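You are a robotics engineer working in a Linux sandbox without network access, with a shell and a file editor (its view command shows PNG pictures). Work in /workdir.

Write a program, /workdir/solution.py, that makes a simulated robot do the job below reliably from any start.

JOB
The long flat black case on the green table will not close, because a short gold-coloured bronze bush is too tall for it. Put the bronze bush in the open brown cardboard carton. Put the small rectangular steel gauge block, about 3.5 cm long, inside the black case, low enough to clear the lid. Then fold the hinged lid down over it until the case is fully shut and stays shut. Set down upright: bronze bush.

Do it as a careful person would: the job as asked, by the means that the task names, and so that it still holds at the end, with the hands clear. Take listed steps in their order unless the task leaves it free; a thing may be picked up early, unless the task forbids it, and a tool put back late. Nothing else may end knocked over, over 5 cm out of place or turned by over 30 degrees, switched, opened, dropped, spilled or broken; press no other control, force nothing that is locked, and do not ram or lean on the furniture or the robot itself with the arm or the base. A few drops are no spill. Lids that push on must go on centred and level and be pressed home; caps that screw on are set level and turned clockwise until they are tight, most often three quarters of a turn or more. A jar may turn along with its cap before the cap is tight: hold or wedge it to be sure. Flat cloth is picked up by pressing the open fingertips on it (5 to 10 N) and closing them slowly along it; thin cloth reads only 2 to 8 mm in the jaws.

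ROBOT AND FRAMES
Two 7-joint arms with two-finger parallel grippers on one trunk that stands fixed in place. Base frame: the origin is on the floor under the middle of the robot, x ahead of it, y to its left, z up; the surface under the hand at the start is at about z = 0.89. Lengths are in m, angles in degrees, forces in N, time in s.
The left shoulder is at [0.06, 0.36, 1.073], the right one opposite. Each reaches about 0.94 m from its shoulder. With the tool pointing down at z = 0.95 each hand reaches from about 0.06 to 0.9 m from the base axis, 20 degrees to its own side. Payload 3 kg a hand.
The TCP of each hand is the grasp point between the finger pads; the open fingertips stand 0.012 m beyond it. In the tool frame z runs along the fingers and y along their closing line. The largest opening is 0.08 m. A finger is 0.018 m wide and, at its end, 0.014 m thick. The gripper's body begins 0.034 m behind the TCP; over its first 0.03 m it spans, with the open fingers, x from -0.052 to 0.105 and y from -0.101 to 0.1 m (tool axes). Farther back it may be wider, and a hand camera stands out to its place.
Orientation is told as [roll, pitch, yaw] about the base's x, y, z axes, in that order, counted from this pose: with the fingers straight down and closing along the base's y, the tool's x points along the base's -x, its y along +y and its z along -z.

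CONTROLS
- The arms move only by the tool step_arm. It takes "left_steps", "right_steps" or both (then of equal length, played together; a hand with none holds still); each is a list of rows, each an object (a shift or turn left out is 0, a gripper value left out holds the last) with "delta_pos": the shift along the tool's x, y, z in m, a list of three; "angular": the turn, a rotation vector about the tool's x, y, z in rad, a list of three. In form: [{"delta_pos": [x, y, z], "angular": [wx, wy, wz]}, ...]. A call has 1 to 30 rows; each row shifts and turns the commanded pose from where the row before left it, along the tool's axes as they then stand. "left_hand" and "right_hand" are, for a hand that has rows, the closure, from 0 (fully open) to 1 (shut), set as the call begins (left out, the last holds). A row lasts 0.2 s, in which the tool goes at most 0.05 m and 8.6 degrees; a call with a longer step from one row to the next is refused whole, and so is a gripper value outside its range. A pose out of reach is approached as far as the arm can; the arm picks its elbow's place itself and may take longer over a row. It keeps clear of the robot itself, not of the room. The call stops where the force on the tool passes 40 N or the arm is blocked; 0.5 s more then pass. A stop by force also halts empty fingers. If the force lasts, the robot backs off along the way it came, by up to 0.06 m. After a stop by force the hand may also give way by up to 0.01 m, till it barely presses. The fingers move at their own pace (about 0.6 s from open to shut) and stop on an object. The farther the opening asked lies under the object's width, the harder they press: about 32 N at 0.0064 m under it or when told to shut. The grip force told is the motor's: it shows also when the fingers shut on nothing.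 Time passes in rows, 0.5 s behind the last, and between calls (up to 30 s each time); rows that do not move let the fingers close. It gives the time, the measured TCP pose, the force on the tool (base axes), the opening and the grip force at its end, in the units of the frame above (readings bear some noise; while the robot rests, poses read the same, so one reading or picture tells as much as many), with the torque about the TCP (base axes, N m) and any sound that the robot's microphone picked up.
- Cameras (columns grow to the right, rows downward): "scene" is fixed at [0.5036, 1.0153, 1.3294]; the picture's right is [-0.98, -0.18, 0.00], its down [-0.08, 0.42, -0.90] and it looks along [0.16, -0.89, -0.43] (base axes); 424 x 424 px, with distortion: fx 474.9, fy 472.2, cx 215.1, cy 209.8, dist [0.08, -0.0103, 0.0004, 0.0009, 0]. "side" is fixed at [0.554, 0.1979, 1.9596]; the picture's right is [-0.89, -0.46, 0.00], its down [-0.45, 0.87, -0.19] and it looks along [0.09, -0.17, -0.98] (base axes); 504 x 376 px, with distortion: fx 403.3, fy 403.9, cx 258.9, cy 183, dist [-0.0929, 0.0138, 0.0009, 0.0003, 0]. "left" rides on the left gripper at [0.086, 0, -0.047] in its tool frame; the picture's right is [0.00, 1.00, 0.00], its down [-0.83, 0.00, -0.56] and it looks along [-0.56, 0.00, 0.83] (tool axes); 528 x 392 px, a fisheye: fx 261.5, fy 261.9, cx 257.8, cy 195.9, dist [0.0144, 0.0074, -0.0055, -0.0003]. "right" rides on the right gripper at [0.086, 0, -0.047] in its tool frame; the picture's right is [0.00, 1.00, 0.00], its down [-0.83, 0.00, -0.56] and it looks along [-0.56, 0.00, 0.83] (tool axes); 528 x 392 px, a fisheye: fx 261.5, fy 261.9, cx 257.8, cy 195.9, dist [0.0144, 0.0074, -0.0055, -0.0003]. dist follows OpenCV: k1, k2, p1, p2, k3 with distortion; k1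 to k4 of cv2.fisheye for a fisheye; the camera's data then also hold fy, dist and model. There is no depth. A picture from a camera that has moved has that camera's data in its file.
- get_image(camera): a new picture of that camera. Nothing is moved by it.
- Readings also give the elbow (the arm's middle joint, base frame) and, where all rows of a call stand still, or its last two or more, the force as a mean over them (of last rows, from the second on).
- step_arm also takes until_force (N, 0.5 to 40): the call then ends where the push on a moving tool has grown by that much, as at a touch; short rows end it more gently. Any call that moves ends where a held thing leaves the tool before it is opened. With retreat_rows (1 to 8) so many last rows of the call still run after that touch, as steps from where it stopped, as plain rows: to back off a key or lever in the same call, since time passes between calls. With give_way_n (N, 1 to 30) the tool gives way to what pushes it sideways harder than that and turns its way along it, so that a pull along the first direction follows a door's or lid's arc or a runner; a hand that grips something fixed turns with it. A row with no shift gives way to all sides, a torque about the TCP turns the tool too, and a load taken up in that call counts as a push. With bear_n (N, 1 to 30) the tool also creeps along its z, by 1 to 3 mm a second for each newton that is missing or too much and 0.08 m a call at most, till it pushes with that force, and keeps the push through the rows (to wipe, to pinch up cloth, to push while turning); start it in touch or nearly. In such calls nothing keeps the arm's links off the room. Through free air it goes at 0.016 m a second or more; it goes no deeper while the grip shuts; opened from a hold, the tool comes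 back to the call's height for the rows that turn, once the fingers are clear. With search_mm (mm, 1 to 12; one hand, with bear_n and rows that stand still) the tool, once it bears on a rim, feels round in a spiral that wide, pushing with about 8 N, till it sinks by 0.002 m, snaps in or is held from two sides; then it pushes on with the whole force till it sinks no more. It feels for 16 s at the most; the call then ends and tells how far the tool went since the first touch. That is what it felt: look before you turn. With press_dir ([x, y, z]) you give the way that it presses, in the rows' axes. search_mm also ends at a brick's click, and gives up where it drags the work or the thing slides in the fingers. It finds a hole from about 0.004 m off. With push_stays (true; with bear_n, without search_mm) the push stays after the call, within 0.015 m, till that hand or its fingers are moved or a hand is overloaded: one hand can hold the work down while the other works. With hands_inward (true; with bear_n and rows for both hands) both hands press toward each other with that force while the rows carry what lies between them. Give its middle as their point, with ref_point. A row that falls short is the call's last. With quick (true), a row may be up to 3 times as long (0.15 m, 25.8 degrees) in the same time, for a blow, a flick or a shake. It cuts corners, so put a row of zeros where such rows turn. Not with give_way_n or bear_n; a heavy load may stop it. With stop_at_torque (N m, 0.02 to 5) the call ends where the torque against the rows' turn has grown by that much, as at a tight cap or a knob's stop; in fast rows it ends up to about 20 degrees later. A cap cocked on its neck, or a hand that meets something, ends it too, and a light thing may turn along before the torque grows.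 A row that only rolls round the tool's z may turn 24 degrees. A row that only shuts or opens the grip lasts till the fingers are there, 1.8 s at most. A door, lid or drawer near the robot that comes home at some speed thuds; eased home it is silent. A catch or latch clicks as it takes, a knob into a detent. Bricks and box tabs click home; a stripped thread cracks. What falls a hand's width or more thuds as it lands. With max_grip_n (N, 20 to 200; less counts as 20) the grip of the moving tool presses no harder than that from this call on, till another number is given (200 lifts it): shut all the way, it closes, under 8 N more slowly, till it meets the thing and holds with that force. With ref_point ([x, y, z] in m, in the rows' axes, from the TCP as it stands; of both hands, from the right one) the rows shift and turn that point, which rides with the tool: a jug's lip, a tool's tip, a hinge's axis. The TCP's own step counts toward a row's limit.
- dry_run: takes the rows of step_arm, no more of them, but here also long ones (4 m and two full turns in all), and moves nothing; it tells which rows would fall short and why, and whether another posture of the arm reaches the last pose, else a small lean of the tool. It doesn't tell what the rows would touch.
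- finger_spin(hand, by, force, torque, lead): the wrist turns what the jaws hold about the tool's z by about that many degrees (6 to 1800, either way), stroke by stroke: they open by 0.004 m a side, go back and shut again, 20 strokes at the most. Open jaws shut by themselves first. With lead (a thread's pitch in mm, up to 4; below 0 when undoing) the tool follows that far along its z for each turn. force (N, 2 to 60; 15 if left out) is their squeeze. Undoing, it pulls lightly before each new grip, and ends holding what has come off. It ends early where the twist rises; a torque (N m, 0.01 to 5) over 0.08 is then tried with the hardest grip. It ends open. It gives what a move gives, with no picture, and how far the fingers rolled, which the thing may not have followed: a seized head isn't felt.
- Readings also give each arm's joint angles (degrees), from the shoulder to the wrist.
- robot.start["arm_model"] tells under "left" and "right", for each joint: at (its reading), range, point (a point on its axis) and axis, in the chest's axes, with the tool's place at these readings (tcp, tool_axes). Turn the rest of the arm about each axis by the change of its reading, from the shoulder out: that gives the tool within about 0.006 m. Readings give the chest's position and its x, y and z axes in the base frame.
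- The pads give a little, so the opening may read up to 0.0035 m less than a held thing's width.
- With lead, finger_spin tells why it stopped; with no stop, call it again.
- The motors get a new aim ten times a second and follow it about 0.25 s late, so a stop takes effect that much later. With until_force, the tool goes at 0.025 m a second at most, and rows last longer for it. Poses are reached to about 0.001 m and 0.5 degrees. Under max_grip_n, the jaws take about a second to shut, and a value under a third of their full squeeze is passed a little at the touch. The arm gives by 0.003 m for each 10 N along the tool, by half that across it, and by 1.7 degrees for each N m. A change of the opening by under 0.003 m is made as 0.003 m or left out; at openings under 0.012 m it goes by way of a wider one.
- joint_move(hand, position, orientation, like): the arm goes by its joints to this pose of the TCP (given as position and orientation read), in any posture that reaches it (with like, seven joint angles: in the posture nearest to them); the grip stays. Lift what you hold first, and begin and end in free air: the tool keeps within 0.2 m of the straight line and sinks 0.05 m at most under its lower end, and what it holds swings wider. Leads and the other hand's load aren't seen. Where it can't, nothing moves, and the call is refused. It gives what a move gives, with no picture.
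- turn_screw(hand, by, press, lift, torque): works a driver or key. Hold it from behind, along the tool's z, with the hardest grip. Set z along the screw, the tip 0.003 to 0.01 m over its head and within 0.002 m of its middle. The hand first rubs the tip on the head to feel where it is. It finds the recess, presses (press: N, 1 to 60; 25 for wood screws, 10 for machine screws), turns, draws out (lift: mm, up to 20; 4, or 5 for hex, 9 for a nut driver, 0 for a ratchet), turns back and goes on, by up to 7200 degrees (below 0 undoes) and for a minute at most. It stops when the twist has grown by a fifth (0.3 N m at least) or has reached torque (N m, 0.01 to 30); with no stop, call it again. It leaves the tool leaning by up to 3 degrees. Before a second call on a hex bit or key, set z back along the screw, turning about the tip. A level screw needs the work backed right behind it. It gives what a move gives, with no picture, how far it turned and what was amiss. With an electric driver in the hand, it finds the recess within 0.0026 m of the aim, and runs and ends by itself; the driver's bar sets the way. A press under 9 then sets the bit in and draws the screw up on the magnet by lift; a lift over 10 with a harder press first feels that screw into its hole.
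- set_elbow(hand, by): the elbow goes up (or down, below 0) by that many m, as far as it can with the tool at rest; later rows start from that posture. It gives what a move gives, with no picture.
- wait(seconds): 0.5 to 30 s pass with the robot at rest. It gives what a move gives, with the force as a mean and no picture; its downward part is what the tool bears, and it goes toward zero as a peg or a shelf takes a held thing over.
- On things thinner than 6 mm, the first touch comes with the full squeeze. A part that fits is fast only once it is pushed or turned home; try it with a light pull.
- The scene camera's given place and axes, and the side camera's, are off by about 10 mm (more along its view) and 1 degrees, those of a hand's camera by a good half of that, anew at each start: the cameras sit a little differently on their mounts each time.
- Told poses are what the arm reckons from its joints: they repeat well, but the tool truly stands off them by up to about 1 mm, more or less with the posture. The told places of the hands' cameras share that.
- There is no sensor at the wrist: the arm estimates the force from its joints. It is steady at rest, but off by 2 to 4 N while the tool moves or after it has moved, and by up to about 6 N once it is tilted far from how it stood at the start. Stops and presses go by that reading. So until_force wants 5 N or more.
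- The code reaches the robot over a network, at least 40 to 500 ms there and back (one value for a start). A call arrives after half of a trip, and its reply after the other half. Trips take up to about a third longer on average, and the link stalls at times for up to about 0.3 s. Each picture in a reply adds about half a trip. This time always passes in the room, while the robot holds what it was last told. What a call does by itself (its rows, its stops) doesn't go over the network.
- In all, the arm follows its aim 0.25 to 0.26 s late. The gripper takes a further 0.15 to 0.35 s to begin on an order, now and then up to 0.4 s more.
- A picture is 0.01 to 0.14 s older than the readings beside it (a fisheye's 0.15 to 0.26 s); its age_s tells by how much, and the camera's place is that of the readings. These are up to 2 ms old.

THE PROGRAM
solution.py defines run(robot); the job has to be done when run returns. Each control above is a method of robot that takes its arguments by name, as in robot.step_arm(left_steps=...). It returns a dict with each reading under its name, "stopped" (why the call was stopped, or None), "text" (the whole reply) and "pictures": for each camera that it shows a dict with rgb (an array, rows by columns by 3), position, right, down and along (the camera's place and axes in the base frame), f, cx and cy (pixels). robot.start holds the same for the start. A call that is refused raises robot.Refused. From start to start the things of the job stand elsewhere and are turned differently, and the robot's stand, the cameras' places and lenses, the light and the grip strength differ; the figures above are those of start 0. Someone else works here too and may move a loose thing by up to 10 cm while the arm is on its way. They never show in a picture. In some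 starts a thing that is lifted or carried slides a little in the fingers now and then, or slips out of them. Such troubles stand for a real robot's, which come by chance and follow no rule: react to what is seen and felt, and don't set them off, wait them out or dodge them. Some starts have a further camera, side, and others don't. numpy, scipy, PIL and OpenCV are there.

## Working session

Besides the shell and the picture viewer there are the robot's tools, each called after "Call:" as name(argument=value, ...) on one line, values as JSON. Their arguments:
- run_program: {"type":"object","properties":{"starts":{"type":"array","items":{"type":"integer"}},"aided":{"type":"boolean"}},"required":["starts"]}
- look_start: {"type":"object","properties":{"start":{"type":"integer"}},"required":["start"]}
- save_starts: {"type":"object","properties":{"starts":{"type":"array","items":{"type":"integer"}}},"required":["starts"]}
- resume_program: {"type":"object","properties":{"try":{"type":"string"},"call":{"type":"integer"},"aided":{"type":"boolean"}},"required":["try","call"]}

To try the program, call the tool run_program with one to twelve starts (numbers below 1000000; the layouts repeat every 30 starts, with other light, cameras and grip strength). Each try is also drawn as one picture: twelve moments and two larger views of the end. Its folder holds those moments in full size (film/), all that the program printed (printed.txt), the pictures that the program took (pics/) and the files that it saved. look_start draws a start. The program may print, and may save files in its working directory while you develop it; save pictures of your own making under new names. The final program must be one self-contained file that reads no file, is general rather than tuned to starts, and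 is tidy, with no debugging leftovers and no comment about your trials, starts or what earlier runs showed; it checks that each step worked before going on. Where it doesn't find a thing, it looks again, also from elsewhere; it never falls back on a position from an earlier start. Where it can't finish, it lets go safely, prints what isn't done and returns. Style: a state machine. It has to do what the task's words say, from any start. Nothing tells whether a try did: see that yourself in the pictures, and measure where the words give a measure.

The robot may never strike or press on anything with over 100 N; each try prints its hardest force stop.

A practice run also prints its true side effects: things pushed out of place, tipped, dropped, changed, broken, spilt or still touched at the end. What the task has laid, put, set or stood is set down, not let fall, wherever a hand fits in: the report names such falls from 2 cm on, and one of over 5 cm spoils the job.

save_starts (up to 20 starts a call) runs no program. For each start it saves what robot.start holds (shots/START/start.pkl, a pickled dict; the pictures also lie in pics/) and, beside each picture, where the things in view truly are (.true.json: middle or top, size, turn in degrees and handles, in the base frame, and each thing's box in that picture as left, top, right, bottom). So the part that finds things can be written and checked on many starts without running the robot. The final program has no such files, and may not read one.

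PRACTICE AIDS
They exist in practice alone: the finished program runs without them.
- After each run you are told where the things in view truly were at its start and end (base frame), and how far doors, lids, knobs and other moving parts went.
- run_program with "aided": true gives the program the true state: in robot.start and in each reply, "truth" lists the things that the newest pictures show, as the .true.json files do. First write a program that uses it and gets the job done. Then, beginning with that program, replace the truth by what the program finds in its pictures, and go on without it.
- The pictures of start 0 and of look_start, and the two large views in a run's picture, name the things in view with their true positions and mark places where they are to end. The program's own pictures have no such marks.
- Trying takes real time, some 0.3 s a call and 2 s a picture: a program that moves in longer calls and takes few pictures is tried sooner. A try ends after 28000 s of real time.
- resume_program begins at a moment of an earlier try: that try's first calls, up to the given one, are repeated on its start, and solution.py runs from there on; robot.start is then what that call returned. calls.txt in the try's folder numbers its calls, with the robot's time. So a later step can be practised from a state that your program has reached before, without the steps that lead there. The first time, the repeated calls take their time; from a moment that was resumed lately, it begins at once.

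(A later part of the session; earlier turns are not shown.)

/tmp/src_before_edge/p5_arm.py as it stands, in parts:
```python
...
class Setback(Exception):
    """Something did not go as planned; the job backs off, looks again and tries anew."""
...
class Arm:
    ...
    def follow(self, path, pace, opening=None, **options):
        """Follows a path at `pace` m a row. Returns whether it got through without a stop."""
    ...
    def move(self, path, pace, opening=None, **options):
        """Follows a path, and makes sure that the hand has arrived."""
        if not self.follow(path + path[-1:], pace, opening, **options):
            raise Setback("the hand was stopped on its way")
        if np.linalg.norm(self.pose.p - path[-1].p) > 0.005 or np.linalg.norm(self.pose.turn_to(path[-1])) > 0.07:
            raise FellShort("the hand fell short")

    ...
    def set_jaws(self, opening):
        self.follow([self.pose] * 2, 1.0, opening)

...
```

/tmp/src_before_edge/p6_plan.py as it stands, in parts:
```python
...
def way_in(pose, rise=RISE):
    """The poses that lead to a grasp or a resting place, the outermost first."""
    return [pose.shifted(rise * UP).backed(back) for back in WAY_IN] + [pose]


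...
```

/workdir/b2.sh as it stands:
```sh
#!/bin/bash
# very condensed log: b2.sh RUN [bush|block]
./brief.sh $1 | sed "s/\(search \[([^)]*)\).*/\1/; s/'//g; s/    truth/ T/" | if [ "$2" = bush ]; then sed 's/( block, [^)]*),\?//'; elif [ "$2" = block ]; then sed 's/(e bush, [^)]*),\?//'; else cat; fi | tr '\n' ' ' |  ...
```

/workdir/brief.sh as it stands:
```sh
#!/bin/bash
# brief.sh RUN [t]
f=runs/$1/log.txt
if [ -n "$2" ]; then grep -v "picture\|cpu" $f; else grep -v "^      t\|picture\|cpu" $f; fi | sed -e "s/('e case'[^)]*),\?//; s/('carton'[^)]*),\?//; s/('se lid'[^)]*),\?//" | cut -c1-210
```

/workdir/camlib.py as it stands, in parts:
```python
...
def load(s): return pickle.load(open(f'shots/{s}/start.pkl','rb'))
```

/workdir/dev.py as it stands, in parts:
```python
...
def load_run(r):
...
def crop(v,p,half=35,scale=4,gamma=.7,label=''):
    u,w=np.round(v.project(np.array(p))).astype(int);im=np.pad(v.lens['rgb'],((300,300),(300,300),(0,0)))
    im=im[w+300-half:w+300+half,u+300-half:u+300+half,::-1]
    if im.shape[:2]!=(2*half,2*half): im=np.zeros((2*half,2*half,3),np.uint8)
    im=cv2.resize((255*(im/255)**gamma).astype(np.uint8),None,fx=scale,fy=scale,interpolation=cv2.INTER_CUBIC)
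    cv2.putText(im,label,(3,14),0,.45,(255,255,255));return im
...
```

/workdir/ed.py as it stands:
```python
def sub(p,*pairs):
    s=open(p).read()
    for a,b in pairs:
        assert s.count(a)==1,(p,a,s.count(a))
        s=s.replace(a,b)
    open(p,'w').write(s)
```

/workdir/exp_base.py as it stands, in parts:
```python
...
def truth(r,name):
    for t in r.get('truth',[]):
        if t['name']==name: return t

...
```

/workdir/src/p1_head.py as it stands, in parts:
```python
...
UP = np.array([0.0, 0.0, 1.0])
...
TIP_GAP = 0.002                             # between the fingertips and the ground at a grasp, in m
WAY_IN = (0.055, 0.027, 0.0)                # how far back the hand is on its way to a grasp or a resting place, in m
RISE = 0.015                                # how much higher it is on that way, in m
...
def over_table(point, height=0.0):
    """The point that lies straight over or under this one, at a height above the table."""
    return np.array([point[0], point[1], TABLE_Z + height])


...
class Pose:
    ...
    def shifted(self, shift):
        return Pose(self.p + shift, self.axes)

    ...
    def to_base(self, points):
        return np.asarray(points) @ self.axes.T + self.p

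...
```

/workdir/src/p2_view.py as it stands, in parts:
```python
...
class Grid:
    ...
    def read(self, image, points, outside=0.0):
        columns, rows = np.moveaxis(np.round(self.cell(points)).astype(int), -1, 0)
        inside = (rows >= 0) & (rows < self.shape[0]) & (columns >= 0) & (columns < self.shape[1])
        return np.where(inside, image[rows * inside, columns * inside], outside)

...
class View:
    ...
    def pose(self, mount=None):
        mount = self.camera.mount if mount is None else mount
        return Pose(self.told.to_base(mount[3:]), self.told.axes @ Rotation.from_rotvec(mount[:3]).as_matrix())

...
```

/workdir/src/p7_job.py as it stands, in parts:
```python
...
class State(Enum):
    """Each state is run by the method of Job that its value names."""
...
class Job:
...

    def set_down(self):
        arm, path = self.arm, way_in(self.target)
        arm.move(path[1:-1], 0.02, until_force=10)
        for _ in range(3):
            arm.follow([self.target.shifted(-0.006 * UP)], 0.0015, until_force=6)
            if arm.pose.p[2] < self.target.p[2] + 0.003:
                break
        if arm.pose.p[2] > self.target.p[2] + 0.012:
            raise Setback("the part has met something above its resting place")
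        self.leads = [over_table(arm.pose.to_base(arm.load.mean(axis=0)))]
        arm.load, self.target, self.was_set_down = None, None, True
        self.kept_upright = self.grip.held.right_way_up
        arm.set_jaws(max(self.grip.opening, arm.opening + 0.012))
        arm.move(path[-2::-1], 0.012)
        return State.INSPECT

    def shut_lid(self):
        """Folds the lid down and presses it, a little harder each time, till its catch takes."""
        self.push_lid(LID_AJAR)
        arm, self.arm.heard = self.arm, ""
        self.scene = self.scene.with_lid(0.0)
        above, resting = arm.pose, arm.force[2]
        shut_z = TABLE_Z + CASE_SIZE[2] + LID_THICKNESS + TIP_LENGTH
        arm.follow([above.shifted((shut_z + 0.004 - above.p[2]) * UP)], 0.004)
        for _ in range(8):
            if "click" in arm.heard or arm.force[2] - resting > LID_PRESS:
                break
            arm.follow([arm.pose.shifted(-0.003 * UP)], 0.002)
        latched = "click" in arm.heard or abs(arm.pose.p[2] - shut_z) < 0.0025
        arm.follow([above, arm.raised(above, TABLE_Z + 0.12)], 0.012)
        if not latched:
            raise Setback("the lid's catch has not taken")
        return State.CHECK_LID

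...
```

View /workdir/runs/026_start80/film.png

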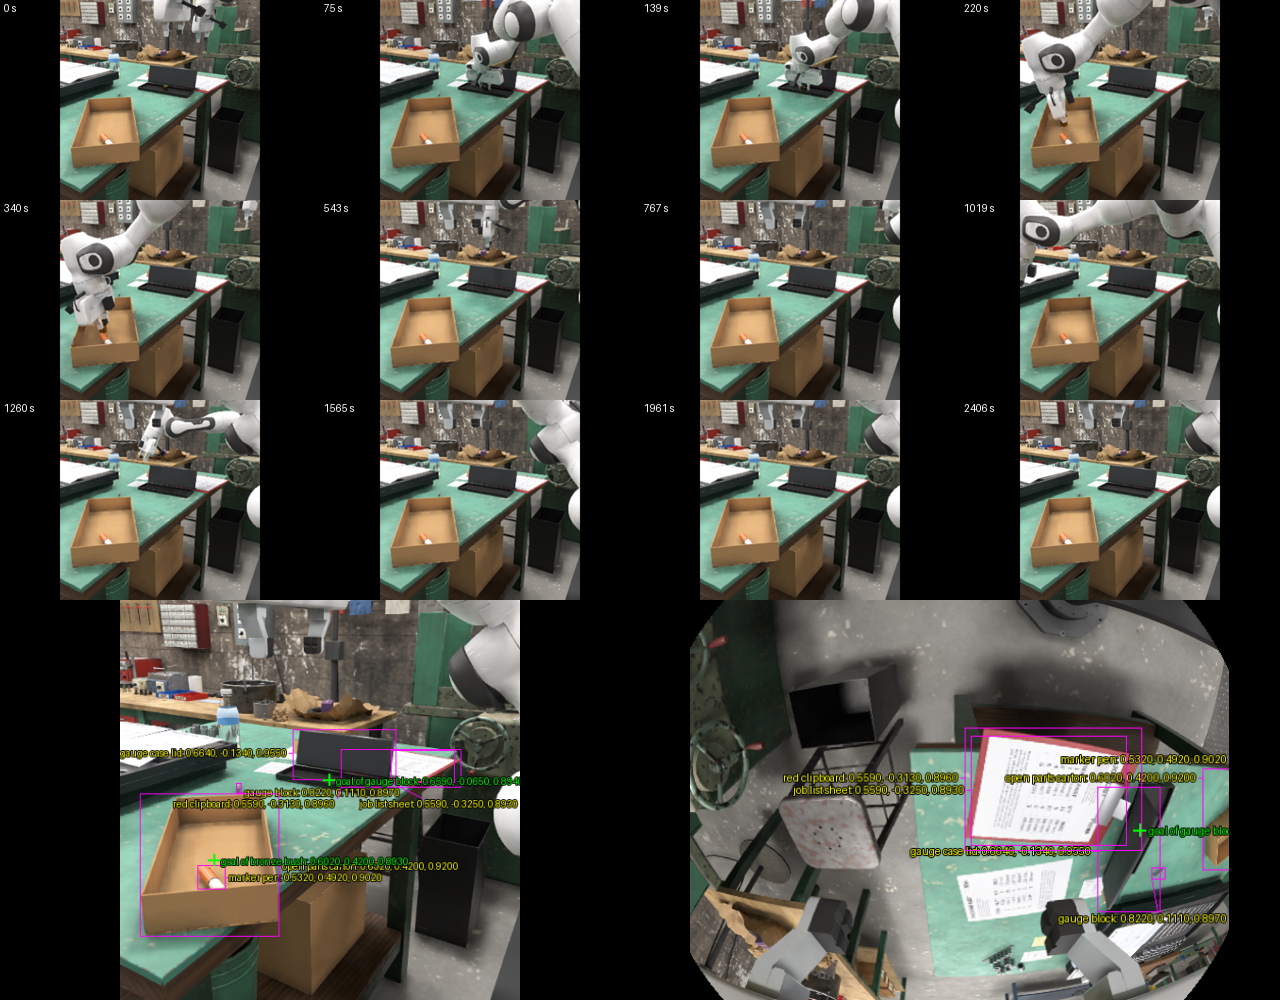

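```bash
cd /workdir && ./b2.sh 026_start89 block | sed -n '5,14p'; for s in 96 69 112 104; do echo "== $s"; ./b2.sh 026_start$s block | sed -n '/DROP/,$p' | cut -c1-200 | head -24; done; cat > t_89.py <<'E'
from t_all import *
r='026_start89';V,D=load_run(r);p=np.array([0.704,-0.026,0.91])
I=[i for i,d in enumerate(D['views']) if d['state']=='inspect' and np.linalg.norm(np.array(d['pic']['position'])-p)<0.22 and 'gauge block' in d['truth'] and d['truth']['gauge block']['centre'][1]<-0.02][:9];print(I,V[I[0]].truth['gauge block'])
cv2.imwrite('/tmp/a.png',np.hstack([crop(V[i],p,45,2,1.0,str(i)) for i in I]))
E
python3 t_89.py
```

```text
INSPECT [(Bush[0.5401, 0.4041, 2.5, 0.893, 1.0, 0.0], 0.92) T [ ( block, [0.76, 0.067, 0.897], 3.0, 0), ] SEARCH [(Block[0.7595, 0.0675, 90.0, 0.89, 0.014], 0.81) 
INSPECT [(Block[0.7615, 0.0665, 90.0, 0.89, 0.014], 0.92) T [ ( block, [0.76, 0.067, 0.897], 3.0, 0), ] PLAN 
GRASP grip left [0.7615 0.0665 0.9053] closing -0 lean 9->9 open 0.031 skew 0 cost 0.04 direct True confirm Block[0.7615, 0.068, 90.0, 0.89, 0.014] 0.88 !! (the jaws have not got the gauge block) RECOVER 
INSPECT [(Block[0.822, 0.109, 90.0, 0.89, 0.035], 0.48) T [ ( block, [0.825, 0.114, 0.897], 7.0, 0), ] 
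INSPECT [(Block[0.8262, 0.1132, 100.0, 0.89, 0.014], 0.79) T [ ( block, [0.825, 0.114, 0.897], 7.0, 0), ] PLAN 
GRASP grip left [0.8262 0.1132 0.9053] closing 100 lean 9->9 open 0.057 skew 0 cost 0.74 direct True confirm Block[0.8247, 0.114, 95.0, 0.89, 0.014] 0.89 DROP mode 4 [ 0.70291935 -0.01544898 0.94 ] RECOVER 
INSPECT [(Block[0.7001, -0.0349, 90.0, 0.894, 0.035], 0.33) T [ ( block, [0.704, -0.026, 0.91], 3.0, 36), ] 
INSPECT [(Block[0.697, -0.0318, 90.0, 0.894, 0.014], 0.03) T [ ( block, [0.704, -0.026, 0.91], 3.0, 36), ] 
INSPECT T [ ( block, [0.704, -0.026, 0.91], 3.0, 36), ] 
SURVEY [(Block[0.6582, -0.582, 100.0, 0.89, 0.014], 0.2)  T [ ( block, [0.704, -0.026, 0.91], 3.0, 36), ] SEARCH [(Block[0.6582, -0.582, 100.0, 0.89, 0.014], 0.2) 
== 96
GRASP grip left [0.859 0.2098 0.9062] closing 90 lean 18->18 open 0.031 skew 0 cost 0.16 direct True confirm Block[0.8575, 0.2105, 0.0, 0.89, 0.014] 0.69 DROP mode 0 [0.809 0.20975 0.92 ] RECOVER 
INSPECT [(Block[0.8097, 0.2131, 75.0, 0.89, 0.035], 0.73) T [ ( block, [0.81, 0.214, 0.907], 165.0, 90), ] PLAN 
GRASP grip left [0.8098 0.2131 0.9152] closing 75 lean 15->-38 open 0.036 skew 0 cost 0.11 direct True confirm Block[0.8097, 0.2139, 75.0, 0.89, 0.035] 0.9 CARRY SET_DOWN 
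INSPECT [(Block[0.6962, -0.0166, 70.0, 0.894, 0.009], 0.89) T [ ( block, [0.696, -0.016, 0.898], -83.0, 90), ] END 

== 69
GRASP grip left [0.8616 0.1462 0.9062] closing 90 lean 18->18 open 0.031 skew 0 cost 0.16 direct True confirm Block[0.8586, 0.1462, 5.0, 0.89, 0.014] 0.69 DROP mode 0 [0.8116 0.14615 0.92 ] RECOVER 
INSPECT [(Block[0.816, 0.1711, 90.0, 0.89, 0.009], 0.96) T [ ( block, [0.816, 0.173, 0.894], 92.0, 90), ] 
INSPECT [(Block[0.8165, 0.1716, 90.0, 0.89, 0.009], 1.0) T [ ( block, [0.816, 0.173, 0.894], 92.0, 90), ] PLAN 
GRASP grip left [0.8165 0.1716 0.9053] closing 90 lean 9->9 open 0.057 skew 0 cost 0.74 direct True confirm Block[0.8143, 0.1716, 90.0, 0.89, 0.009] 0.88 !! (the part has slipped out of the fingers) R
INSPECT [(Block[0.8144, 0.1705, 75.0, 0.89, 0.009], 0.76) T [ ( block, [0.814, 0.172, 0.894], 86.0, 90), ] PLAN 
GRASP grip left [0.8144 0.1705 0.9062] closing 149 lean 18->18 open 0.045 skew -16 cost 0.60 direct True confirm Block[0.8136, 0.169, 75.0, 0.89, 0.009] 0.87 CARRY SET_DOWN 
INSPECT [(Block[0.6564, -0.0685, 90.0, 0.894, 0.009], 0.96) T [ ( block, [0.656, -0.068, 0.898], 93.0, 90), ] END 

== 112
GRASP grip left [ 0.7004 -0.0149 0.9053] closing 85 lean 9->9 open 0.031 skew 0 cost 0.04 direct True confirm Block[0.7005, -0.0149, 170.0, 0.89, 0.014] 0.76 DROP mode 2 [ 0.57097063 -0.39029657 0.94 
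INSPECT [(Block[0.478, -0.3956, 0.0, 0.89, 0.035], 0.5) T [ ( block, [0.583, -0.408, 0.9], -144.0, 0), ] 
INSPECT [(Block[0.585, -0.4078, 125.0, 0.89, 0.014], 0.49) T [ ( block, [0.583, -0.408, 0.9], -144.0, 0), ] 
INSPECT [(Block[0.5825, -0.4073, 125.0, 0.89, 0.014], 0.46) [(Block[0.5833, -0.4073, 125.0, 0.89, 0.014], 0.46) T [ ( block, [0.583, -0.408, 0.9], -144.0, 0), ] 
INSPECT [(Block[0.588, -0.4011, 135.0, 0.89, 0.014], 0.42) T [ ( block, [0.583, -0.408, 0.9], -144.0, 0), ] 
INSPECT [(Block[0.7309, -0.0984, 60.0, 0.894, 0.035], 0.29) T [ ( block, [0.583, -0.408, 0.9], -144.0, 0), ] 
INSPECT T [ ( block, [0.583, -0.408, 0.9], -144.0, 0), ] 
SURVEY [(Block[0.5667, -0.2002, 0.0, 0.89, 0.009], 0.26)  T [ ( block, [0.583, -0.408, 0.9], -144.0, 0), ] SEARCH [(Block[0.5667, -0.2002, 0.0, 0.89, 0.009], 0.26) 
INSPECT [(Block[0.634, -0.2627, 0.0, 0.89, 0.035], 0.58) T [ ( block, [0.583, -0.408, 0.9], -144.0, 0), ] 
INSPECT [(Block[0.5467, -0.2562, 0.0, 0.89, 0.035], 0.5) [(Block[0.6675, -0.2705, 80.0, 0.89, 0.009], 0.28) T [ ( block, [0.583, -0.408, 0.9], -144.0, 0), ] 
INSPECT [(Block[0.6248, -0.2652, 0.0, 0.89, 0.035], 0.4) T [ ( block, [0.583, -0.408, 0.9], -144.0, 0), ] 
INSPECT [(Block[0.5826, -0.4083, 125.0, 0.89, 0.014], 0.49) T [ ( block, [0.583, -0.408, 0.9], -144.0, 0), ] 
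INSPECT [(Block[0.6111, -0.2707, 175.0, 0.89, 0.035], 0.3) T [ ( block, [0.583, -0.408, 0.9], -144.0, 0), ] 
INSPECT [(Block[0.5438, -0.2966, 170.0, 0.89, 0.014], 0.27) T [ ( block, [0.583, -0.408, 0.9], -144.0, 0), ] 
INSPECT [(Block[0.5848, -0.4079, 125.0, 0.89, 0.014], 0.52) T [ ( block, [0.583, -0.408, 0.9], -144.0, 0), ] 
INSPECT [(Block[0.5918, -0.4072, 0.0, 0.89, 0.035], 0.45) [(Block[0.606, -0.3622, 0.0, 0.89, 0.035], 0.47) T [ ( block, [0.583, -0.408, 0.9], -144.0, 0), ] 
INSPECT [(Block[0.584, -0.4097, 125.0, 0.89, 0.014], 0.58) T [ ( block, [0.583, -0.408, 0.9], -144.0, 0), ] 
INSPECT [(Block[0.584, -0.408, 125.0, 0.89, 0.014], 0.49) [(Block[0.5833, -0.4073, 125.0, 0.89, 0.014], 0.46) T [ ( block, [0.583, -0.408, 0.9], -144.0, 0), ] 
INSPECT [(Block[0.5838, -0.409, 125.0, 0.89, 0.014], 0.6) T [ ( block, [0.583, -0.408, 0.9], -144.0, 0), ] 
INSPECT [(Block[0.6428, -0.2653, 170.0, 0.89, 0.009], 0.42) [(Block[0.5955, -0.2128, 90.0, 0.89, 0.035], 0.34) T [ ( block, [0.583, -0.408, 0.9], -144.0, 0), ] 
INSPECT [(Block[0.507, 0.601, 5.0, 0.89, 0.035], 0.24) T [ ( block, [0.583, -0.408, 0.9], -144.0, 0), ] 
INSPECT [(Block[0.4627, 0.433, 0.0, 0.89, 0.035], 0.24) T [ ( block, [0.583, -0.408, 0.9], -144.0, 0), ] 
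INSPECT [(Block[0.8558, -0.6238, 100.0, 0.89, 0.035], 0.36) T [ ( block, [0.583, -0.408, 0.9], -144.0, 0), ] 
INSPECT [(Block[0.9567, 0.5962, 175.0, 0.89, 0.035], 0.24) T [ ( block, [0.583, -0.408, 0.9], -144.0, 0), ] 
== 104
GRASP grip right [0.7128 0.0448 0.904 ] closing -130 lean 0->0 open 0.031 skew 0 cost 0.00 direct True confirm Block[0.7142, 0.0425, 140.0, 0.89, 0.014] 0.72 DROP mode 3 [ 0.55290426 -0.23153349 0.94 
INSPECT [(Block[0.7141, 0.0446, 120.0, 0.89, 0.014], 0.95) T [ ( block, [0.714, 0.045, 0.897], -150.0, 0), ] PLAN 
GRASP grip right [0.7141 0.0446 0.904 ] closing -150 lean 0->0 open 0.031 skew 0 cost 0.00 direct True confirm Block[0.7141, 0.0446, 120.0, 0.89, 0.014] 0.79 !! (the jaws have not got the gauge block)
INSPECT [(Block[0.6936, -0.0239, 0.0, 0.894, 0.035], 0.25) T [ ( block, [0.76, 0.094, 0.897], -149.0, 0), ] 
INSPECT T [ ( block, [0.76, 0.094, 0.897], -149.0, 0), ] 
SURVEY [(Block[0.7587, 0.0945, 120.0, 0.89, 0.014], 0.74)  T [ ( block, [0.76, 0.094, 0.897], -149.0, 0), ] SEARCH [(Block[0.7587, 0.0945, 120.0, 0.89, 0.014], 0.74) 
INSPECT [(Block[0.7592, 0.0942, 120.0, 0.89, 0.014], 0.99) T [ ( block, [0.76, 0.094, 0.897], -149.0, 0), ] PLAN 
GRASP grip left [0.7592 0.0942 0.9053] closing 22 lean 9->9 open 0.036 skew -8 cost 0.15 direct True confirm Block[0.7592, 0.0942, 120.0, 0.89, 0.014] 0.84 CARRY SET_DOWN 
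INSPECT [(Block[0.6555, -0.0686, 90.0, 0.894, 0.014], 0.89) T [ ( block, [0.656, -0.069, 0.901], -177.0, 0), ] END 

[22, 23, 25, 32, 33, 35, 36, 37, 38] {'name': 'gauge block', 'centre': [0.704, -0.026, 0.91], 'size': [0.009, 0.035, 0.014], 'yaw': 3.0, 'tilt': 36, 'foot_top_z': [0.894, 0.926]}
```

View /tmp/a.png

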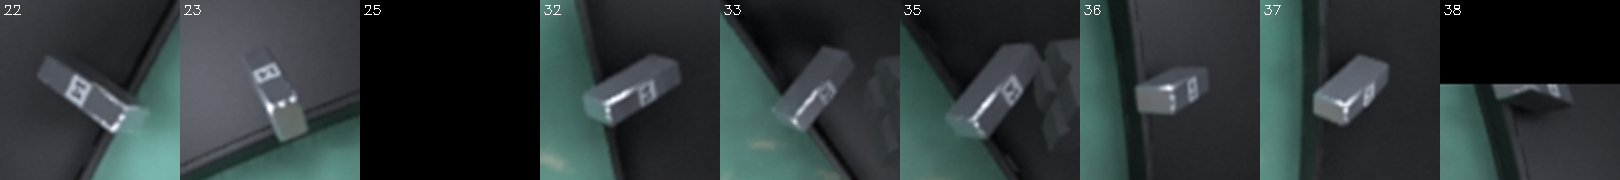

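```bash
cd /workdir && python3 - <<'E'
from ed import sub
s=open('src/p7_job.py').read()
a=s.index('    def set_down(self):');b=s.index('    def shut_lid')
s=s[:a]+'''    def set_down(self):
        """Lowers the part till it touches, which is early if it has slid down in the fingers, and lets go."""
        arm = self.arm
        arm.follow(way_in(self.target)[1:-1], 0.02, until_force=10)
        for _ in range(3):
            arm.follow([self.target.shifted(-0.006 * UP)], 0.0015, until_force=6)
            if arm.pose.p[2] < self.target.p[2] + 0.003:
                break
        early = arm.pose.p - self.target.p
        if np.any(np.abs(early) > (0.012, 0.012, MOST_SLIDE)):
            raise Setback("the hand has met something above the resting place")
        way_out = way_in(self.target.shifted(max(early[2], 0) * UP))[-2::-1]
        self.leads = [over_table(arm.pose.to_base(arm.load.mean(axis=0)))]
        arm.load, self.target, self.was_set_down = None, None, True
        self.kept_upright = self.grip.held.right_way_up and early[2] < 0.005
        arm.set_jaws(max(self.grip.opening, arm.opening + 0.012))
        arm.move(way_out, 0.012)
        return State.INSPECT

'''+s[b:]
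open('src/p7_job.py','w').write(s)
sub('src/p1_head.py',('''WAY_IN = ''','''MOST_SLIDE = 0.022                          # how far a part can slide down in the fingers and still be held, in m
WAY_IN = '''))
E
grep -h "changed by as much" runs/02[3-6]*/log.txt | wc -l; grep -h -A6 "^SET_DOWN" runs/01[1-9]*/log.txt runs/02[0-5]*/log.txt | grep "something\|stopped on its way" | sort | uniq -c; ./build.sh
```

```text
52
2010 solution.py
```

```bash
cd /workdir && ls && wc -l src/*.py && cat build.sh && cat src/p1_head.py
```

```text
__pycache__
b2.sh
brief.sh
build.sh
camlib.py
collect.py
data
dev.py
devlog.py
ed.py
exp1.py
exp2.py
exp3.py
exp4.py
exp5.py
exp6.py
exp7.py
exp_base.py
lay.py
mk_set.py
mont.py
pics
runs
shots
show.py
solution.py
src
start0
summ.py
t_108.py
t_108b.py
t_12.py
t_18.py
t_18b.py
t_18c.py
t_18d.py
t_48.py
t_89.py
t_all.py
t_arm.py
t_arm2.py
t_b.py
t_bottle.py
t_c.py
t_cal.py
t_conf.py
t_crop.py
t_crop2.py
t_e.py
t_edge.py
t_edge2.py
t_edge3.py
t_edge4.py
t_end.py
t_fall.py
t_false.py
t_find.py
t_flip.py
t_fore.py
t_g2.py
t_gap.py
t_glint.py
t_grain.py
t_insp.py
t_look.py
t_paper.py
t_part.py
t_plan.py
t_post.py
t_rough.py
t_scores.py
t_see.py
t_shade.py
t_show.py
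t_top.py
t_tray.py
  161 src/p1_head.py
  235 src/p2_view.py
  460 src/p3_things.py
  232 src/p4_scene.py
  209 src/p5_arm.py
  255 src/p6_plan.py
  405 src/p7_job.py
 1957 total
#!/bin/bash
cd /workdir; cat src/p*.py > solution.py
if [ "$1" != final ]; then cat devlog.py >> solution.py; fi
if [ -n "$2" ]; then cat $2 >> solution.py; fi
python3 -m py_compile solution.py && wc -l solution.py
"""Bush into the carton, gauge block into the case, lid shut.

The hand cameras are first calibrated on the table's texture. Things are then found by fitting
their outlines to several pictures, and every move is planned against a model of the hand, the
arm's reach and the things on the table. A state machine (class Job) does the steps in order,
looks again before each one and checks it afterwards.
"""
import itertools
from collections import Counter
from contextlib import suppress
from dataclasses import dataclass, replace
from enum import Enum
from functools import cached_property, lru_cache

import cv2
import numpy as np
from scipy.ndimage import distance_transform_edt
from scipy.optimize import least_squares
from scipy.spatial.transform import Rotation

UP = np.array([0.0, 0.0, 1.0])
TABLE_Z = 0.89

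# Sizes of the things, in m.
CASE_SIZE = (0.28, 0.10, 0.018)
CASE_WALL, CASE_FLOOR, LID_THICKNESS = 0.006, 0.004, 0.012
LID_OPEN = 105.0
CARTON_SIZE = (0.36, 0.17, 0.06)
CARTON_WALL, CARTON_FLOOR = 0.005, 0.003
BUSH_DIAMETER, BUSH_BORE, BUSH_HEIGHT = 0.023, 0.0165, 0.025
BLOCK_SIZE = (0.035, 0.014, 0.009)
SMALL_THING_HEIGHT = 0.026
TRAY_SIZE = (0.60, 0.40, 0.085)
TRAY_OVERHANG, TRAY_UNDERSIDE = 0.055, 0.044
BOTTLE_HEIGHT, BOTTLE_LABEL_HEIGHT = 0.21, 0.11

# The robot, in m and degrees.
SHOULDERS = {"left": np.array([0.06, 0.36, 1.073]), "right": np.array([0.06, -0.36, 1.073])}
REACH, ARM_LENGTH = 0.94, 0.7194            # from the shoulder to the TCP and to the wrist
WRIST_BACK, WRIST_OFFSET = 0.2077, 0.088    # the wrist's place behind the TCP and beside the tool's axis
TWIST_RANGE = (-205.0, 115.0)
MOST_INWARD = -45.0                         # how far a survey swings an arm across the trunk
CAMERA_PLACE = np.array([0.086, 0.0, -0.047])
FULL_OPENING, EMPTY_JAWS = 0.08, 0.004
TIP_LENGTH, TIP_HALF_WIDTH = 0.012, 0.009

# How the work is done.
TIP_GAP = 0.002                             # between the fingertips and the ground at a grasp, in m
MOST_SLIDE = 0.022                          # how far a part can slide down in the fingers and still be held, in m
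WAY_IN = (0.055, 0.027, 0.0)                # how far back the hand is on its way to a grasp or a resting place, in m
RISE = 0.015                                # how much higher it is on that way, in m
LOWEST_LOOKOUT = TABLE_Z + 0.05             # of the TCP while a picture is taken, in m
FIRST_LOOK = (0.17, 0.2, 0.24)              # distances from which a part is looked at, in m
SECOND_LOOK = (0.12, 0.145, 0.17)           # the same, where the first look leaves a doubt
CLOSE_UP = (0.055, 0.065, 0.08, 0.1, 0.125)  # the same, for an end of the bush
FAINT, CLEAR = 0.38, 0.65                   # scores of a part's fit between which there is doubt
LEAST_SCORES = (0.55, 0.55, 0.48, 0.42)     # that a part's fit needs, after so many searches for it
TOP_GLINT = 0.21                            # the least glint of the bush's top end, as a log ratio of brightness
CARTON_PUSHES = (0.05, 0.07, 0.09)          # how far the carton's end may be pushed aside for a while, in m
CARTON_LEVER = 0.15                         # how far from its middle it is pushed, in m
LID_CONTACT = 0.083                         # how far from the hinge the fingertips push the lid, in m
LID_STOPS = (100.0, 85.0, 75.0)             # angles at which the lid stays by itself
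LID_AJAR = 12.0                             # the angle from which the lid is pressed straight down
LID_PRESS = 28.0                            # the hardest press on the lid, in N
# The hand's leans before and after a move that turns the bush over, or that lays the block down from its end.
QUARTER_TURNS = ((-50, 25), (-45, 25), (-50, 18), (25, -50), (25, -45), (18, -50))
TIPPING_TURNS = ((25, -28), (15, -38), (5, -47), (-28, 25), (-38, 15), (-47, 5))


# ---------------------------------------------------------------- geometry

def unit(vectors):
    return vectors / np.linalg.norm(vectors, axis=-1, keepdims=True)


def heading(degrees):
    """The level unit vector with this azimuth."""
    angle = np.radians(degrees)
    return np.array([np.cos(angle), np.sin(angle), 0.0])


def azimuth(vector):
    return float(np.degrees(np.arctan2(vector[1], vector[0])))


def wrap(degrees, period=360.0):
    return (degrees + period / 2) % period - period / 2


def over_table(point, height=0.0):
    """The point that lies straight over or under this one, at a height above the table."""
    return np.array([point[0], point[1], TABLE_Z + height])


def level_axes(yaw):
    return np.column_stack([heading(yaw), heading(yaw + 90), UP])


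@lru_cache(maxsize=4096)
def tool_axes(closing, lean=0.0):
    """Axes of a hand whose fingers close along a level line with the azimuth `closing`.

    The hand leans about that line, toward its camera's side if `lean` is positive.
    """
    y = heading(closing)
    angle = np.radians(lean)
    z = -np.cos(angle) * UP - np.sin(angle) * heading(closing + 90)
    return np.column_stack([np.cross(y, z), y, z])


def nearest_shoulder(points):
    """How far points are from the nearer shoulder, seen from above."""
    return np.min([np.linalg.norm((points - shoulder)[..., :2], axis=-1) for shoulder in SHOULDERS.values()], axis=0)


@dataclass(frozen=True, eq=False)
class Pose:
    p: np.ndarray
    axes: np.ndarray

    def shifted(self, shift):
        return Pose(self.p + shift, self.axes)

    def backed(self, distance):
        return self.shifted(-distance * self.axes[:, 2])

    def to_base(self, points):
        return np.asarray(points) @ self.axes.T + self.p

    def to_local(self, points):
        return (np.asarray(points) - self.p) @ self.axes

    def turn_to(self, other):
        return Rotation.from_matrix(self.axes.T @ other.axes).as_rotvec()

    def toward(self, other, share):
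        turn = Rotation.from_rotvec(share * self.turn_to(other)).as_matrix()
        return Pose(self.p + share * (other.p - self.p), self.axes @ turn)


CUBE = np.array(list(itertools.product((-1.0, 1.0), repeat=3)))


@dataclass(frozen=True, eq=False)
class Box:
    pose: Pose
    half: np.ndarray

    @staticmethod
    def spanning(frame, low, high):
        """The box between two corners that are given in a frame."""
        low, high = np.array(low), np.array(high)
        return Box(Pose(frame.to_base((low + high) / 2), frame.axes), (high - low) / 2)

    def corners(self):
        return self.pose.to_base(CUBE * self.half)

    def distance(self, points):
        """Signed distance of points from the surface."""
        excess = np.abs(self.pose.to_local(points)) - self.half
        return np.linalg.norm(np.maximum(excess, 0), axis=-1) + np.minimum(excess.max(axis=-1), 0)
```

```bash
cd /workdir && cat src/p7_job.py
```

```text
# ---------------------------------------------------------------- the job

class State(Enum):
    """Each state is run by the method of Job that its value names."""
    SURVEY = "survey"
    SEARCH = "search"
    INSPECT = "inspect"
    TELL_ENDS = "tell_ends"
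    PLAN = "plan"
    SWING_LID = "swing_lid"
    TURN_CARTON = "turn_carton"
    GRASP = "grasp"
    CARRY = "carry"
    SET_DOWN = "set_down"
    SHUT_LID = "shut_lid"
    CHECK_LID = "check_lid"
    RECOVER = "recover"
    END = "end"


MOST_VISITS = {State.SURVEY: 12, State.INSPECT: 150, State.SWING_LID: 6, State.SHUT_LID: 5}
STEPS = ("the bronze bush is not standing in the carton", "the gauge block is not in the case", "the case is not shut")


class Job:
    def __init__(self, robot):
        self.robot = robot
        self.arms = [Arm(robot, side) for side in ("right", "left")]
        self.planner = Planner(self.arms)
        self.arm = self.arms[0]     # the arm at work
        self.step = 0               # the index of the first of STEPS that is still to do
        self.scene = None
        self.views = []             # the pictures of the last survey
        self.surveys = 0
        self.leads = []             # places at which to look for the part
        self.tried = []             # those at which it was not found, each with the best score there
        self.searches = 0           # since the part was last seen
        self.part = None
        self.sure = False           # whether it was seen beyond doubt
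        self.doubted = None         # the part as it was last thought to be gone
        self.missed = []            # sightings at which the jaws have shut on nothing
        self.kept_upright = True    # whether the bush is known to stand the right way up
        self.grip = None
        self.direct = True          # whether the part goes straight to its container, or by way of the table
        self.was_set_down = False
        self.target = None          # the pose that the hand is working toward
        self.wanted = None          # the scene as it should be for the grasp
        self.carton_home = None     # the carton as it stood before it was pushed aside

    def run(self):
        state, visits = State.SURVEY, Counter()
        while state is not State.END and visits[state] < MOST_VISITS.get(state, 50):
            visits[state] += 1
            try:
                state = getattr(self, state.value)()
            except (Setback, self.robot.Refused) as trouble:
                print(f"{state.value}: {trouble}")
                state = State.RECOVER

    # Helpers

    @property
    def kind(self):
        return (Bush, Block)[self.step]

    @property
    def container(self):
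        return (self.scene.carton, self.scene.case)[self.step]

    def go_on(self):
        """The state in which the job goes on after a survey, a setback or a finished step."""
        if self.scene is None:
            return State.SURVEY
        if self.arm.load is not None:
            return State.CARRY
        if self.step < 2:
            return State.INSPECT if self.leads else State.SEARCH
        if self.carton_home:
            self.wanted, self.carton_home = replace(self.scene, carton=self.carton_home), None
            return State.TURN_CARTON
        return State.SHUT_LID if self.step == 2 else State.END

    def park(self, arm):
        place = over_table(arm.shoulder + 0.36 * heading(25 * arm.sign), 0.36)
        if arm.load is None and np.linalg.norm(arm.pose.p - place) > 0.02:
            arm.travel(self.scene, Pose(place, tool_axes(90)), FULL_OPENING)

    def use(self, arm):
        """Gives an arm the table: the other one goes out of its way."""
        self.arm = self.arms[1 - self.arms.index(arm)]
        self.park(self.arm)
        self.arm = arm

    def look(self):
        """A picture from where the hand stands; the case and the carton must still be in their places."""
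        view = self.arm.look()
        if self.scene.contradicted_by(view):
            self.views = []
            raise Setback("the case or the carton is not as it was")
        return view

    def looks_at(self, point, count, distances, normal=UP):
        """Takes pictures of a face with this middle and normal, one by one and from different sides."""
        eyes = []
        arms = sorted(self.arms, key=lambda arm: np.linalg.norm(point - arm.shoulder) - 0.12 * (arm is self.arm))
        for _ in range(count):
            arm, pose = self.planner.lookout(self.scene, arms, point, normal, distances, eyes)
            if arm is None:
                return
            self.use(arm)
            self.target = pose
            arm.travel(self.scene, pose, FULL_OPENING)
            self.target = None
            eyes.append(pose.to_base(CAMERA_PLACE))
            yield self.look()

    def glint_at(self, end, count):
        """The mean of the two brightest glints at an end of the bush, or None if that end can't be seen."""
        glints = []
        for view in self.looks_at(end.p, count, CLOSE_UP, end.axes[:, 2]):
            glint = chamfer_glint(view, end)
            glints = glints if glint is None else sorted(glints + [glint])[-2:]
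            if len(glints) == 2 and glints[0] > TOP_GLINT:
                break
        return np.mean(glints) if glints else None

    def spots(self, scene, direct):
        if not direct:
            return table_spots(scene, self.part)
        return carton_spots(scene) if self.kind is Bush else case_spots(scene.case)

    def is_home(self, part):
        return self.container.depth_inside(part.solids()[0]).min() > -0.003 and part.right_way_up

    def is_mistaken(self, part):
        return sum(part.gap_to(miss) < 0.008 and part.height == miss.height for miss in self.missed) > 1

    def untried(self, places):
        return [place for place in places if all(np.linalg.norm(place - lead) > 0.04 for lead, _ in self.tried)]

    def take_stock(self):
        """The state that follows on a sighting of the part."""
        return self.finish_step() if self.was_set_down and self.is_home(self.part) else State.PLAN

    def finish_step(self):
        self.step += 1
        self.leads, self.was_set_down = [], False
        return self.go_on()

    # The states

    def survey(self):
        """Sweeps both cameras over the table and finds the case, the carton and the clutter.

        It sweeps from further places too if they are not found, or if the part has been searched for in vain.
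        """
        earlier, holder = self.scene, self.arm if self.arm.load is not None else None
        views = [] if self.surveys else [arm.view(self.robot.start["pictures"][arm.side]) for arm in self.arms]
        self.surveys += 1
        for sweep, swing in enumerate((0, 22, -22)):
            for arm in sorted(self.arms, key=lambda arm: arm is holder):
                self.use(arm)
                for twist, radius, height in ((70, 0.6, 0.26), (0, 0.66, 0.24), (-70, 0.62, 0.26)):
                    place = arm.shoulder + radius * heading(arm.sign * max(arm.outward + swing, MOST_INWARD))
                    with suppress(FellShort):       # a picture from near that place will do
                        arm.travel(self.scene, arm.twisted(over_table(place, height), -UP, twist), FULL_OPENING)
                    views.append(arm.look())
            if sweep < min(self.searches, 2):
                continue
            if earlier is None:
                calibrate(views)
            case = find_case(views, earlier and earlier.case)
            carton = case and find_carton(views, case.solids())
            if carton:
                self.scene = Scene.seen_in(views, case, carton)
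                self.views, self.leads = views, []
                return self.go_on()
        raise Setback("the case or the carton is not to be seen")

    def search(self):
        """Lists places to look at: likely ones, those around the first that was tried, and those hard to see."""
        likely = [part.frame.p for part, score in self.scene.search(self.kind, self.views) if score > 0.25]
        again = [lead for lead, score in sorted(self.tried, key=lambda tried: -tried[1])[:2] if score > FAINT]
        around = [lead + 0.1 * heading(angle) for lead, _ in self.tried[:1] for angle in range(0, 360, 60)]
        self.leads = (self.untried(likely)[:3] + self.untried(around) + again
                      + self.untried(self.scene.blind_spots(20))[:5])
        self.searches += 1
        return State.INSPECT

    def inspect(self):
        """Looks closely at the next lead. This also checks a part that has been set down."""
        if not self.leads:
            return State.SURVEY
        lead, views = self.leads.pop(0), []
        aim = lead
        for count, distances in ((2, FIRST_LOOK), (3, SECOND_LOOK)):
            views += self.looks_at(aim + 0.012 * UP, count, distances)
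            fits = [fit for fit in self.scene.search(self.kind, views, lead) if not self.is_mistaken(fit[0])]
            part, score = next((fit for fit in fits if np.linalg.norm(fit[0].frame.p - lead) < 0.05), (None, 0.0))
            if not FAINT < score < CLEAR:
                break
            aim = part.frame.p
        if score < LEAST_SCORES[min(self.searches, len(LEAST_SCORES) - 1)]:
            self.tried.append((lead, score))
            self.leads[:0] = self.untried(part.frame.p for part, score in fits if score > FAINT)[:2]
            return State.INSPECT
        self.part, self.sure = part, score > CLEAR
        self.leads, self.tried, self.searches = [part.frame.p], [], 0
        if self.kind is Block:
            return self.take_stock()
        bush = posture_of(part, views)
        self.part = replace(bush, top=int(self.kept_upright and bush.standing))
        return self.take_stock() if self.part.right_way_up else State.TELL_ENDS

    def tell_ends(self):
        """Finds out which end of a bush that has fallen or been turned is its top."""
        bush = self.part
        if bush.standing:
            glint = self.glint_at(bush.end(1), 6)
            lead = 0 if glint is None else glint - TOP_GLINT
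        else:
            glints = [self.glint_at(bush.end(sign), 2) for sign in (1, -1)]
            lead = np.subtract(*(TOP_GLINT / 2 if glint is None else glint for glint in glints))
        self.part = replace(bush, top=int(np.sign(lead)))
        self.kept_upright = self.part.right_way_up
        return self.take_stock()

    def plan(self):
        """Takes the easiest way: straight or by way of the table, and with the lid or the carton moved if need be."""
        now = self.scene
        openings = [(0.0, State.GRASP, now)]
        openings += [(2.5 + (LID_OPEN - angle) / 20, State.SWING_LID, now.with_lid(angle))
                     for angle in LID_STOPS if abs(angle - now.case.lid) > 6]
        if self.kind is Block and not self.carton_home:
            openings += [(7 + 60 * push, State.TURN_CARTON, scene) for push, scene in now.with_carton_turned()]
        ways = [(extra + 4 * (not direct), direct, *way) for extra, *way in openings for direct in (True, False)]
        least, best = np.inf, None
        for extra, direct, state, scene in sorted(ways, key=lambda way: way[0]):
            if extra < least:
                cost, arm, grasp = self.planner.transfer(scene, self.part, self.spots(scene, direct), direct)
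                if cost + extra < least:
                    least, best = cost + extra, (state, arm, scene, direct, grasp)
        if best is None:
            if self.sure and self.is_home(self.part):
                return self.finish_step()
            self.views = []
            raise Setback(f"no hand can take the {self.part.name}")
        state, arm, self.wanted, self.direct, self.grip = best
        if state is State.GRASP:
            self.use(arm)
        return state

    def turn_carton(self):
        """Pushes one end of the carton a little aside, to make room for the hand, or back again."""
        arm, (inside, pushed, eased) = self.planner.carton_stroke(self.scene, self.wanted)
        self.use(arm)
        self.target = inside
        arm.travel(self.scene, arm.raised(inside, inside.p[2] + 0.045), 0.0)
        self.look()
        arm.move([inside], 0.012, until_force=10)
        self.carton_home, self.views = self.scene.carton if self.step < 2 else None, []
        arm.move([pushed], 0.004, until_force=15)
        self.scene, self.target = self.wanted, None
        arm.move([eased, eased, arm.raised(eased, eased.p[2] + 0.045)], 0.012)
        return State.SURVEY

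    def push_lid(self, goal):
        arm, path = self.planner.lid_stroke(self.scene, goal)
        self.use(arm)
        self.target = path[1]
        arm.travel(self.scene, path[0], 0.0)
        self.look()
        self.views, views = [], self.views      # if the stroke fails, the lid's angle is unknown
        arm.move(path[1:], 0.012, until_force=12)
        self.scene, self.views, self.target = self.scene.with_lid(goal), views, None

    def swing_lid(self):
        """Swings the lid part of the way, to make room for the hand."""
        away = 0.008 * np.sign(self.wanted.case.lid - self.scene.case.lid) * self.scene.case.frame.axes[:, 1]
        self.push_lid(self.wanted.case.lid)
        clear = self.arm.pose.shifted(away)
        self.arm.move([clear, clear, self.arm.raised(clear, TABLE_Z + 0.17)], 0.012)
        self.look()
        return State.INSPECT

    def grasp(self):
        arm, grip, self.target = self.arm, self.grip, self.grip.pose
        path = way_in(grip.pose, grip.rise)
        arm.travel(self.scene, path[0], grip.opening)
        in_front = self.scene.in_front(self.scene.container_of(self.part))
        view = self.look()
        seen, score = fit_part(self.part, [view], in_front, any_posture=False)
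        found_again = self.doubted and self.doubted.gap_to(self.part) < 0.004
        if shows(view, self.part, in_front) and not found_again and (score < 0.2 or seen.gap_to(self.part) > 0.008):
            self.target, self.doubted = None, self.part
            raise Setback(f"the {self.part.name} is no longer where it was")
        self.was_set_down = False
        if not arm.follow(path[1:] + path[-1:], 0.02, until_force=10):
            arm.follow([arm.pose.shifted(0.002 * UP)], 0.002)       # the part may lie on the clipboard
        if np.any(np.abs(arm.pose.p - grip.pose.p) > (0.005, 0.005, 0.01)):
            raise Setback(f"the hand has not reached the {self.part.name}")
        arm.set_jaws(0.0)
        if arm.opening < EMPTY_JAWS:
            self.missed.append(self.part)
        if not max(grip.widths[0], EMPTY_JAWS) < arm.opening < grip.widths[1]:
            arm.set_jaws(grip.opening)
            raise Setback(f"the jaws have not got the {self.part.name}")
        arm.load, self.target = grip.corners, None
        self.kept_upright = False
        arm.move(path[-2::-1], 0.012)
        return State.CARRY

    def carry(self):
        """Brings the part over its resting place and sees that this is still there."""
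        placings = self.planner.placings(self.scene, self.arm, self.grip, self.spots(self.scene, self.direct))
        if not placings and self.direct:
            self.direct = False
            return State.CARRY
        if not placings:
            return State.END
        self.target = placings[0][1]
        self.arm.travel(self.scene, way_in(self.target)[0])
        self.look()
        return State.SET_DOWN

    def set_down(self):
        """Lowers the part till it touches, which is early if it has slid down in the fingers, and lets go."""
        arm = self.arm
        arm.follow(way_in(self.target)[1:-1], 0.02, until_force=10)
        for _ in range(3):
            arm.follow([self.target.shifted(-0.006 * UP)], 0.0015, until_force=6)
            if arm.pose.p[2] < self.target.p[2] + 0.003:
                break
        early = arm.pose.p - self.target.p
        if np.any(np.abs(early) > (0.012, 0.012, MOST_SLIDE)):
            raise Setback("the hand has met something above the resting place")
        way_out = way_in(self.target.shifted(max(early[2], 0) * UP))[-2::-1]
        self.leads = [over_table(arm.pose.to_base(arm.load.mean(axis=0)))]
        arm.load, self.target, self.was_set_down = None, None, True
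        self.kept_upright = self.grip.held.right_way_up and early[2] < 0.005
        arm.set_jaws(max(self.grip.opening, arm.opening + 0.012))
        arm.move(way_out, 0.012)
        return State.INSPECT

    def shut_lid(self):
        """Folds the lid down and presses it, a little harder each time, till its catch takes."""
        self.push_lid(LID_AJAR)
        arm, self.arm.heard = self.arm, ""
        self.scene = self.scene.with_lid(0.0)
        above, resting = arm.pose, arm.force[2]
        shut_z = TABLE_Z + CASE_SIZE[2] + LID_THICKNESS + TIP_LENGTH
        arm.follow([above.shifted((shut_z + 0.004 - above.p[2]) * UP)], 0.004)
        for _ in range(8):
            if "click" in arm.heard or arm.force[2] - resting > LID_PRESS:
                break
            arm.follow([arm.pose.shifted(-0.003 * UP)], 0.002)
        latched = "click" in arm.heard or abs(arm.pose.p[2] - shut_z) < 0.0025
        arm.follow([above, arm.raised(above, TABLE_Z + 0.12)], 0.012)
        if not latched:
            raise Setback("the lid's catch has not taken")
        return State.CHECK_LID

    def check_lid(self):
        views = list(self.looks_at(self.scene.case.frame.p + 0.035 * UP, 1, (0.24, 0.28)))
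        case = best_of([fit_container(replace(self.scene.case, lid=angle), views) for angle in (0, 40, 80)], 0.3)
        if case is None or case.lid > LID_AJAR:
            self.views = []
            raise Setback("the lid has not stayed down")
        return self.finish_step()

    def recover(self):
        """Backs the hand off, notes what has failed, and finds out where to go on."""
        arm = self.arm
        if self.target is not None and self.views:
            self.planner.failed.append((arm.side, self.target))
        self.target = None
        if self.step < 2 and self.grip is not None and arm.opening < EMPTY_JAWS:
            self.leads.insert(0, over_table(arm.pose.p))
        clear = arm.pose.backed(float(np.clip(TABLE_Z + 0.09 - arm.pose.p[2], 0, 0.06)))
        arm.follow([clear, clear], 0.012)
        return self.go_on() if self.views else State.SURVEY

    def end(self):
        """Sets down what is still held, takes the hands away and tells what is not done."""
        for arm in self.arms:
            try:
                if arm.load is not None:
                    arm.follow([arm.pose.shifted((TABLE_Z - arm.pose.p[2]) * UP)], 0.003, until_force=6)
                    arm.load = None
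                    arm.set_jaws(arm.opening + 0.015)
                    arm.follow([arm.pose.backed(0.07)], 0.012)
                self.park(arm)
            except (Setback, self.robot.Refused) as trouble:
                print(f"end: {trouble}")
        print("Not done: " + "; ".join(STEPS[self.step:]) + "." if self.step < len(STEPS) else "The job is done.")


def run(robot):
    job = Job(robot)
    try:
        job.run()
    finally:
        job.end()
```

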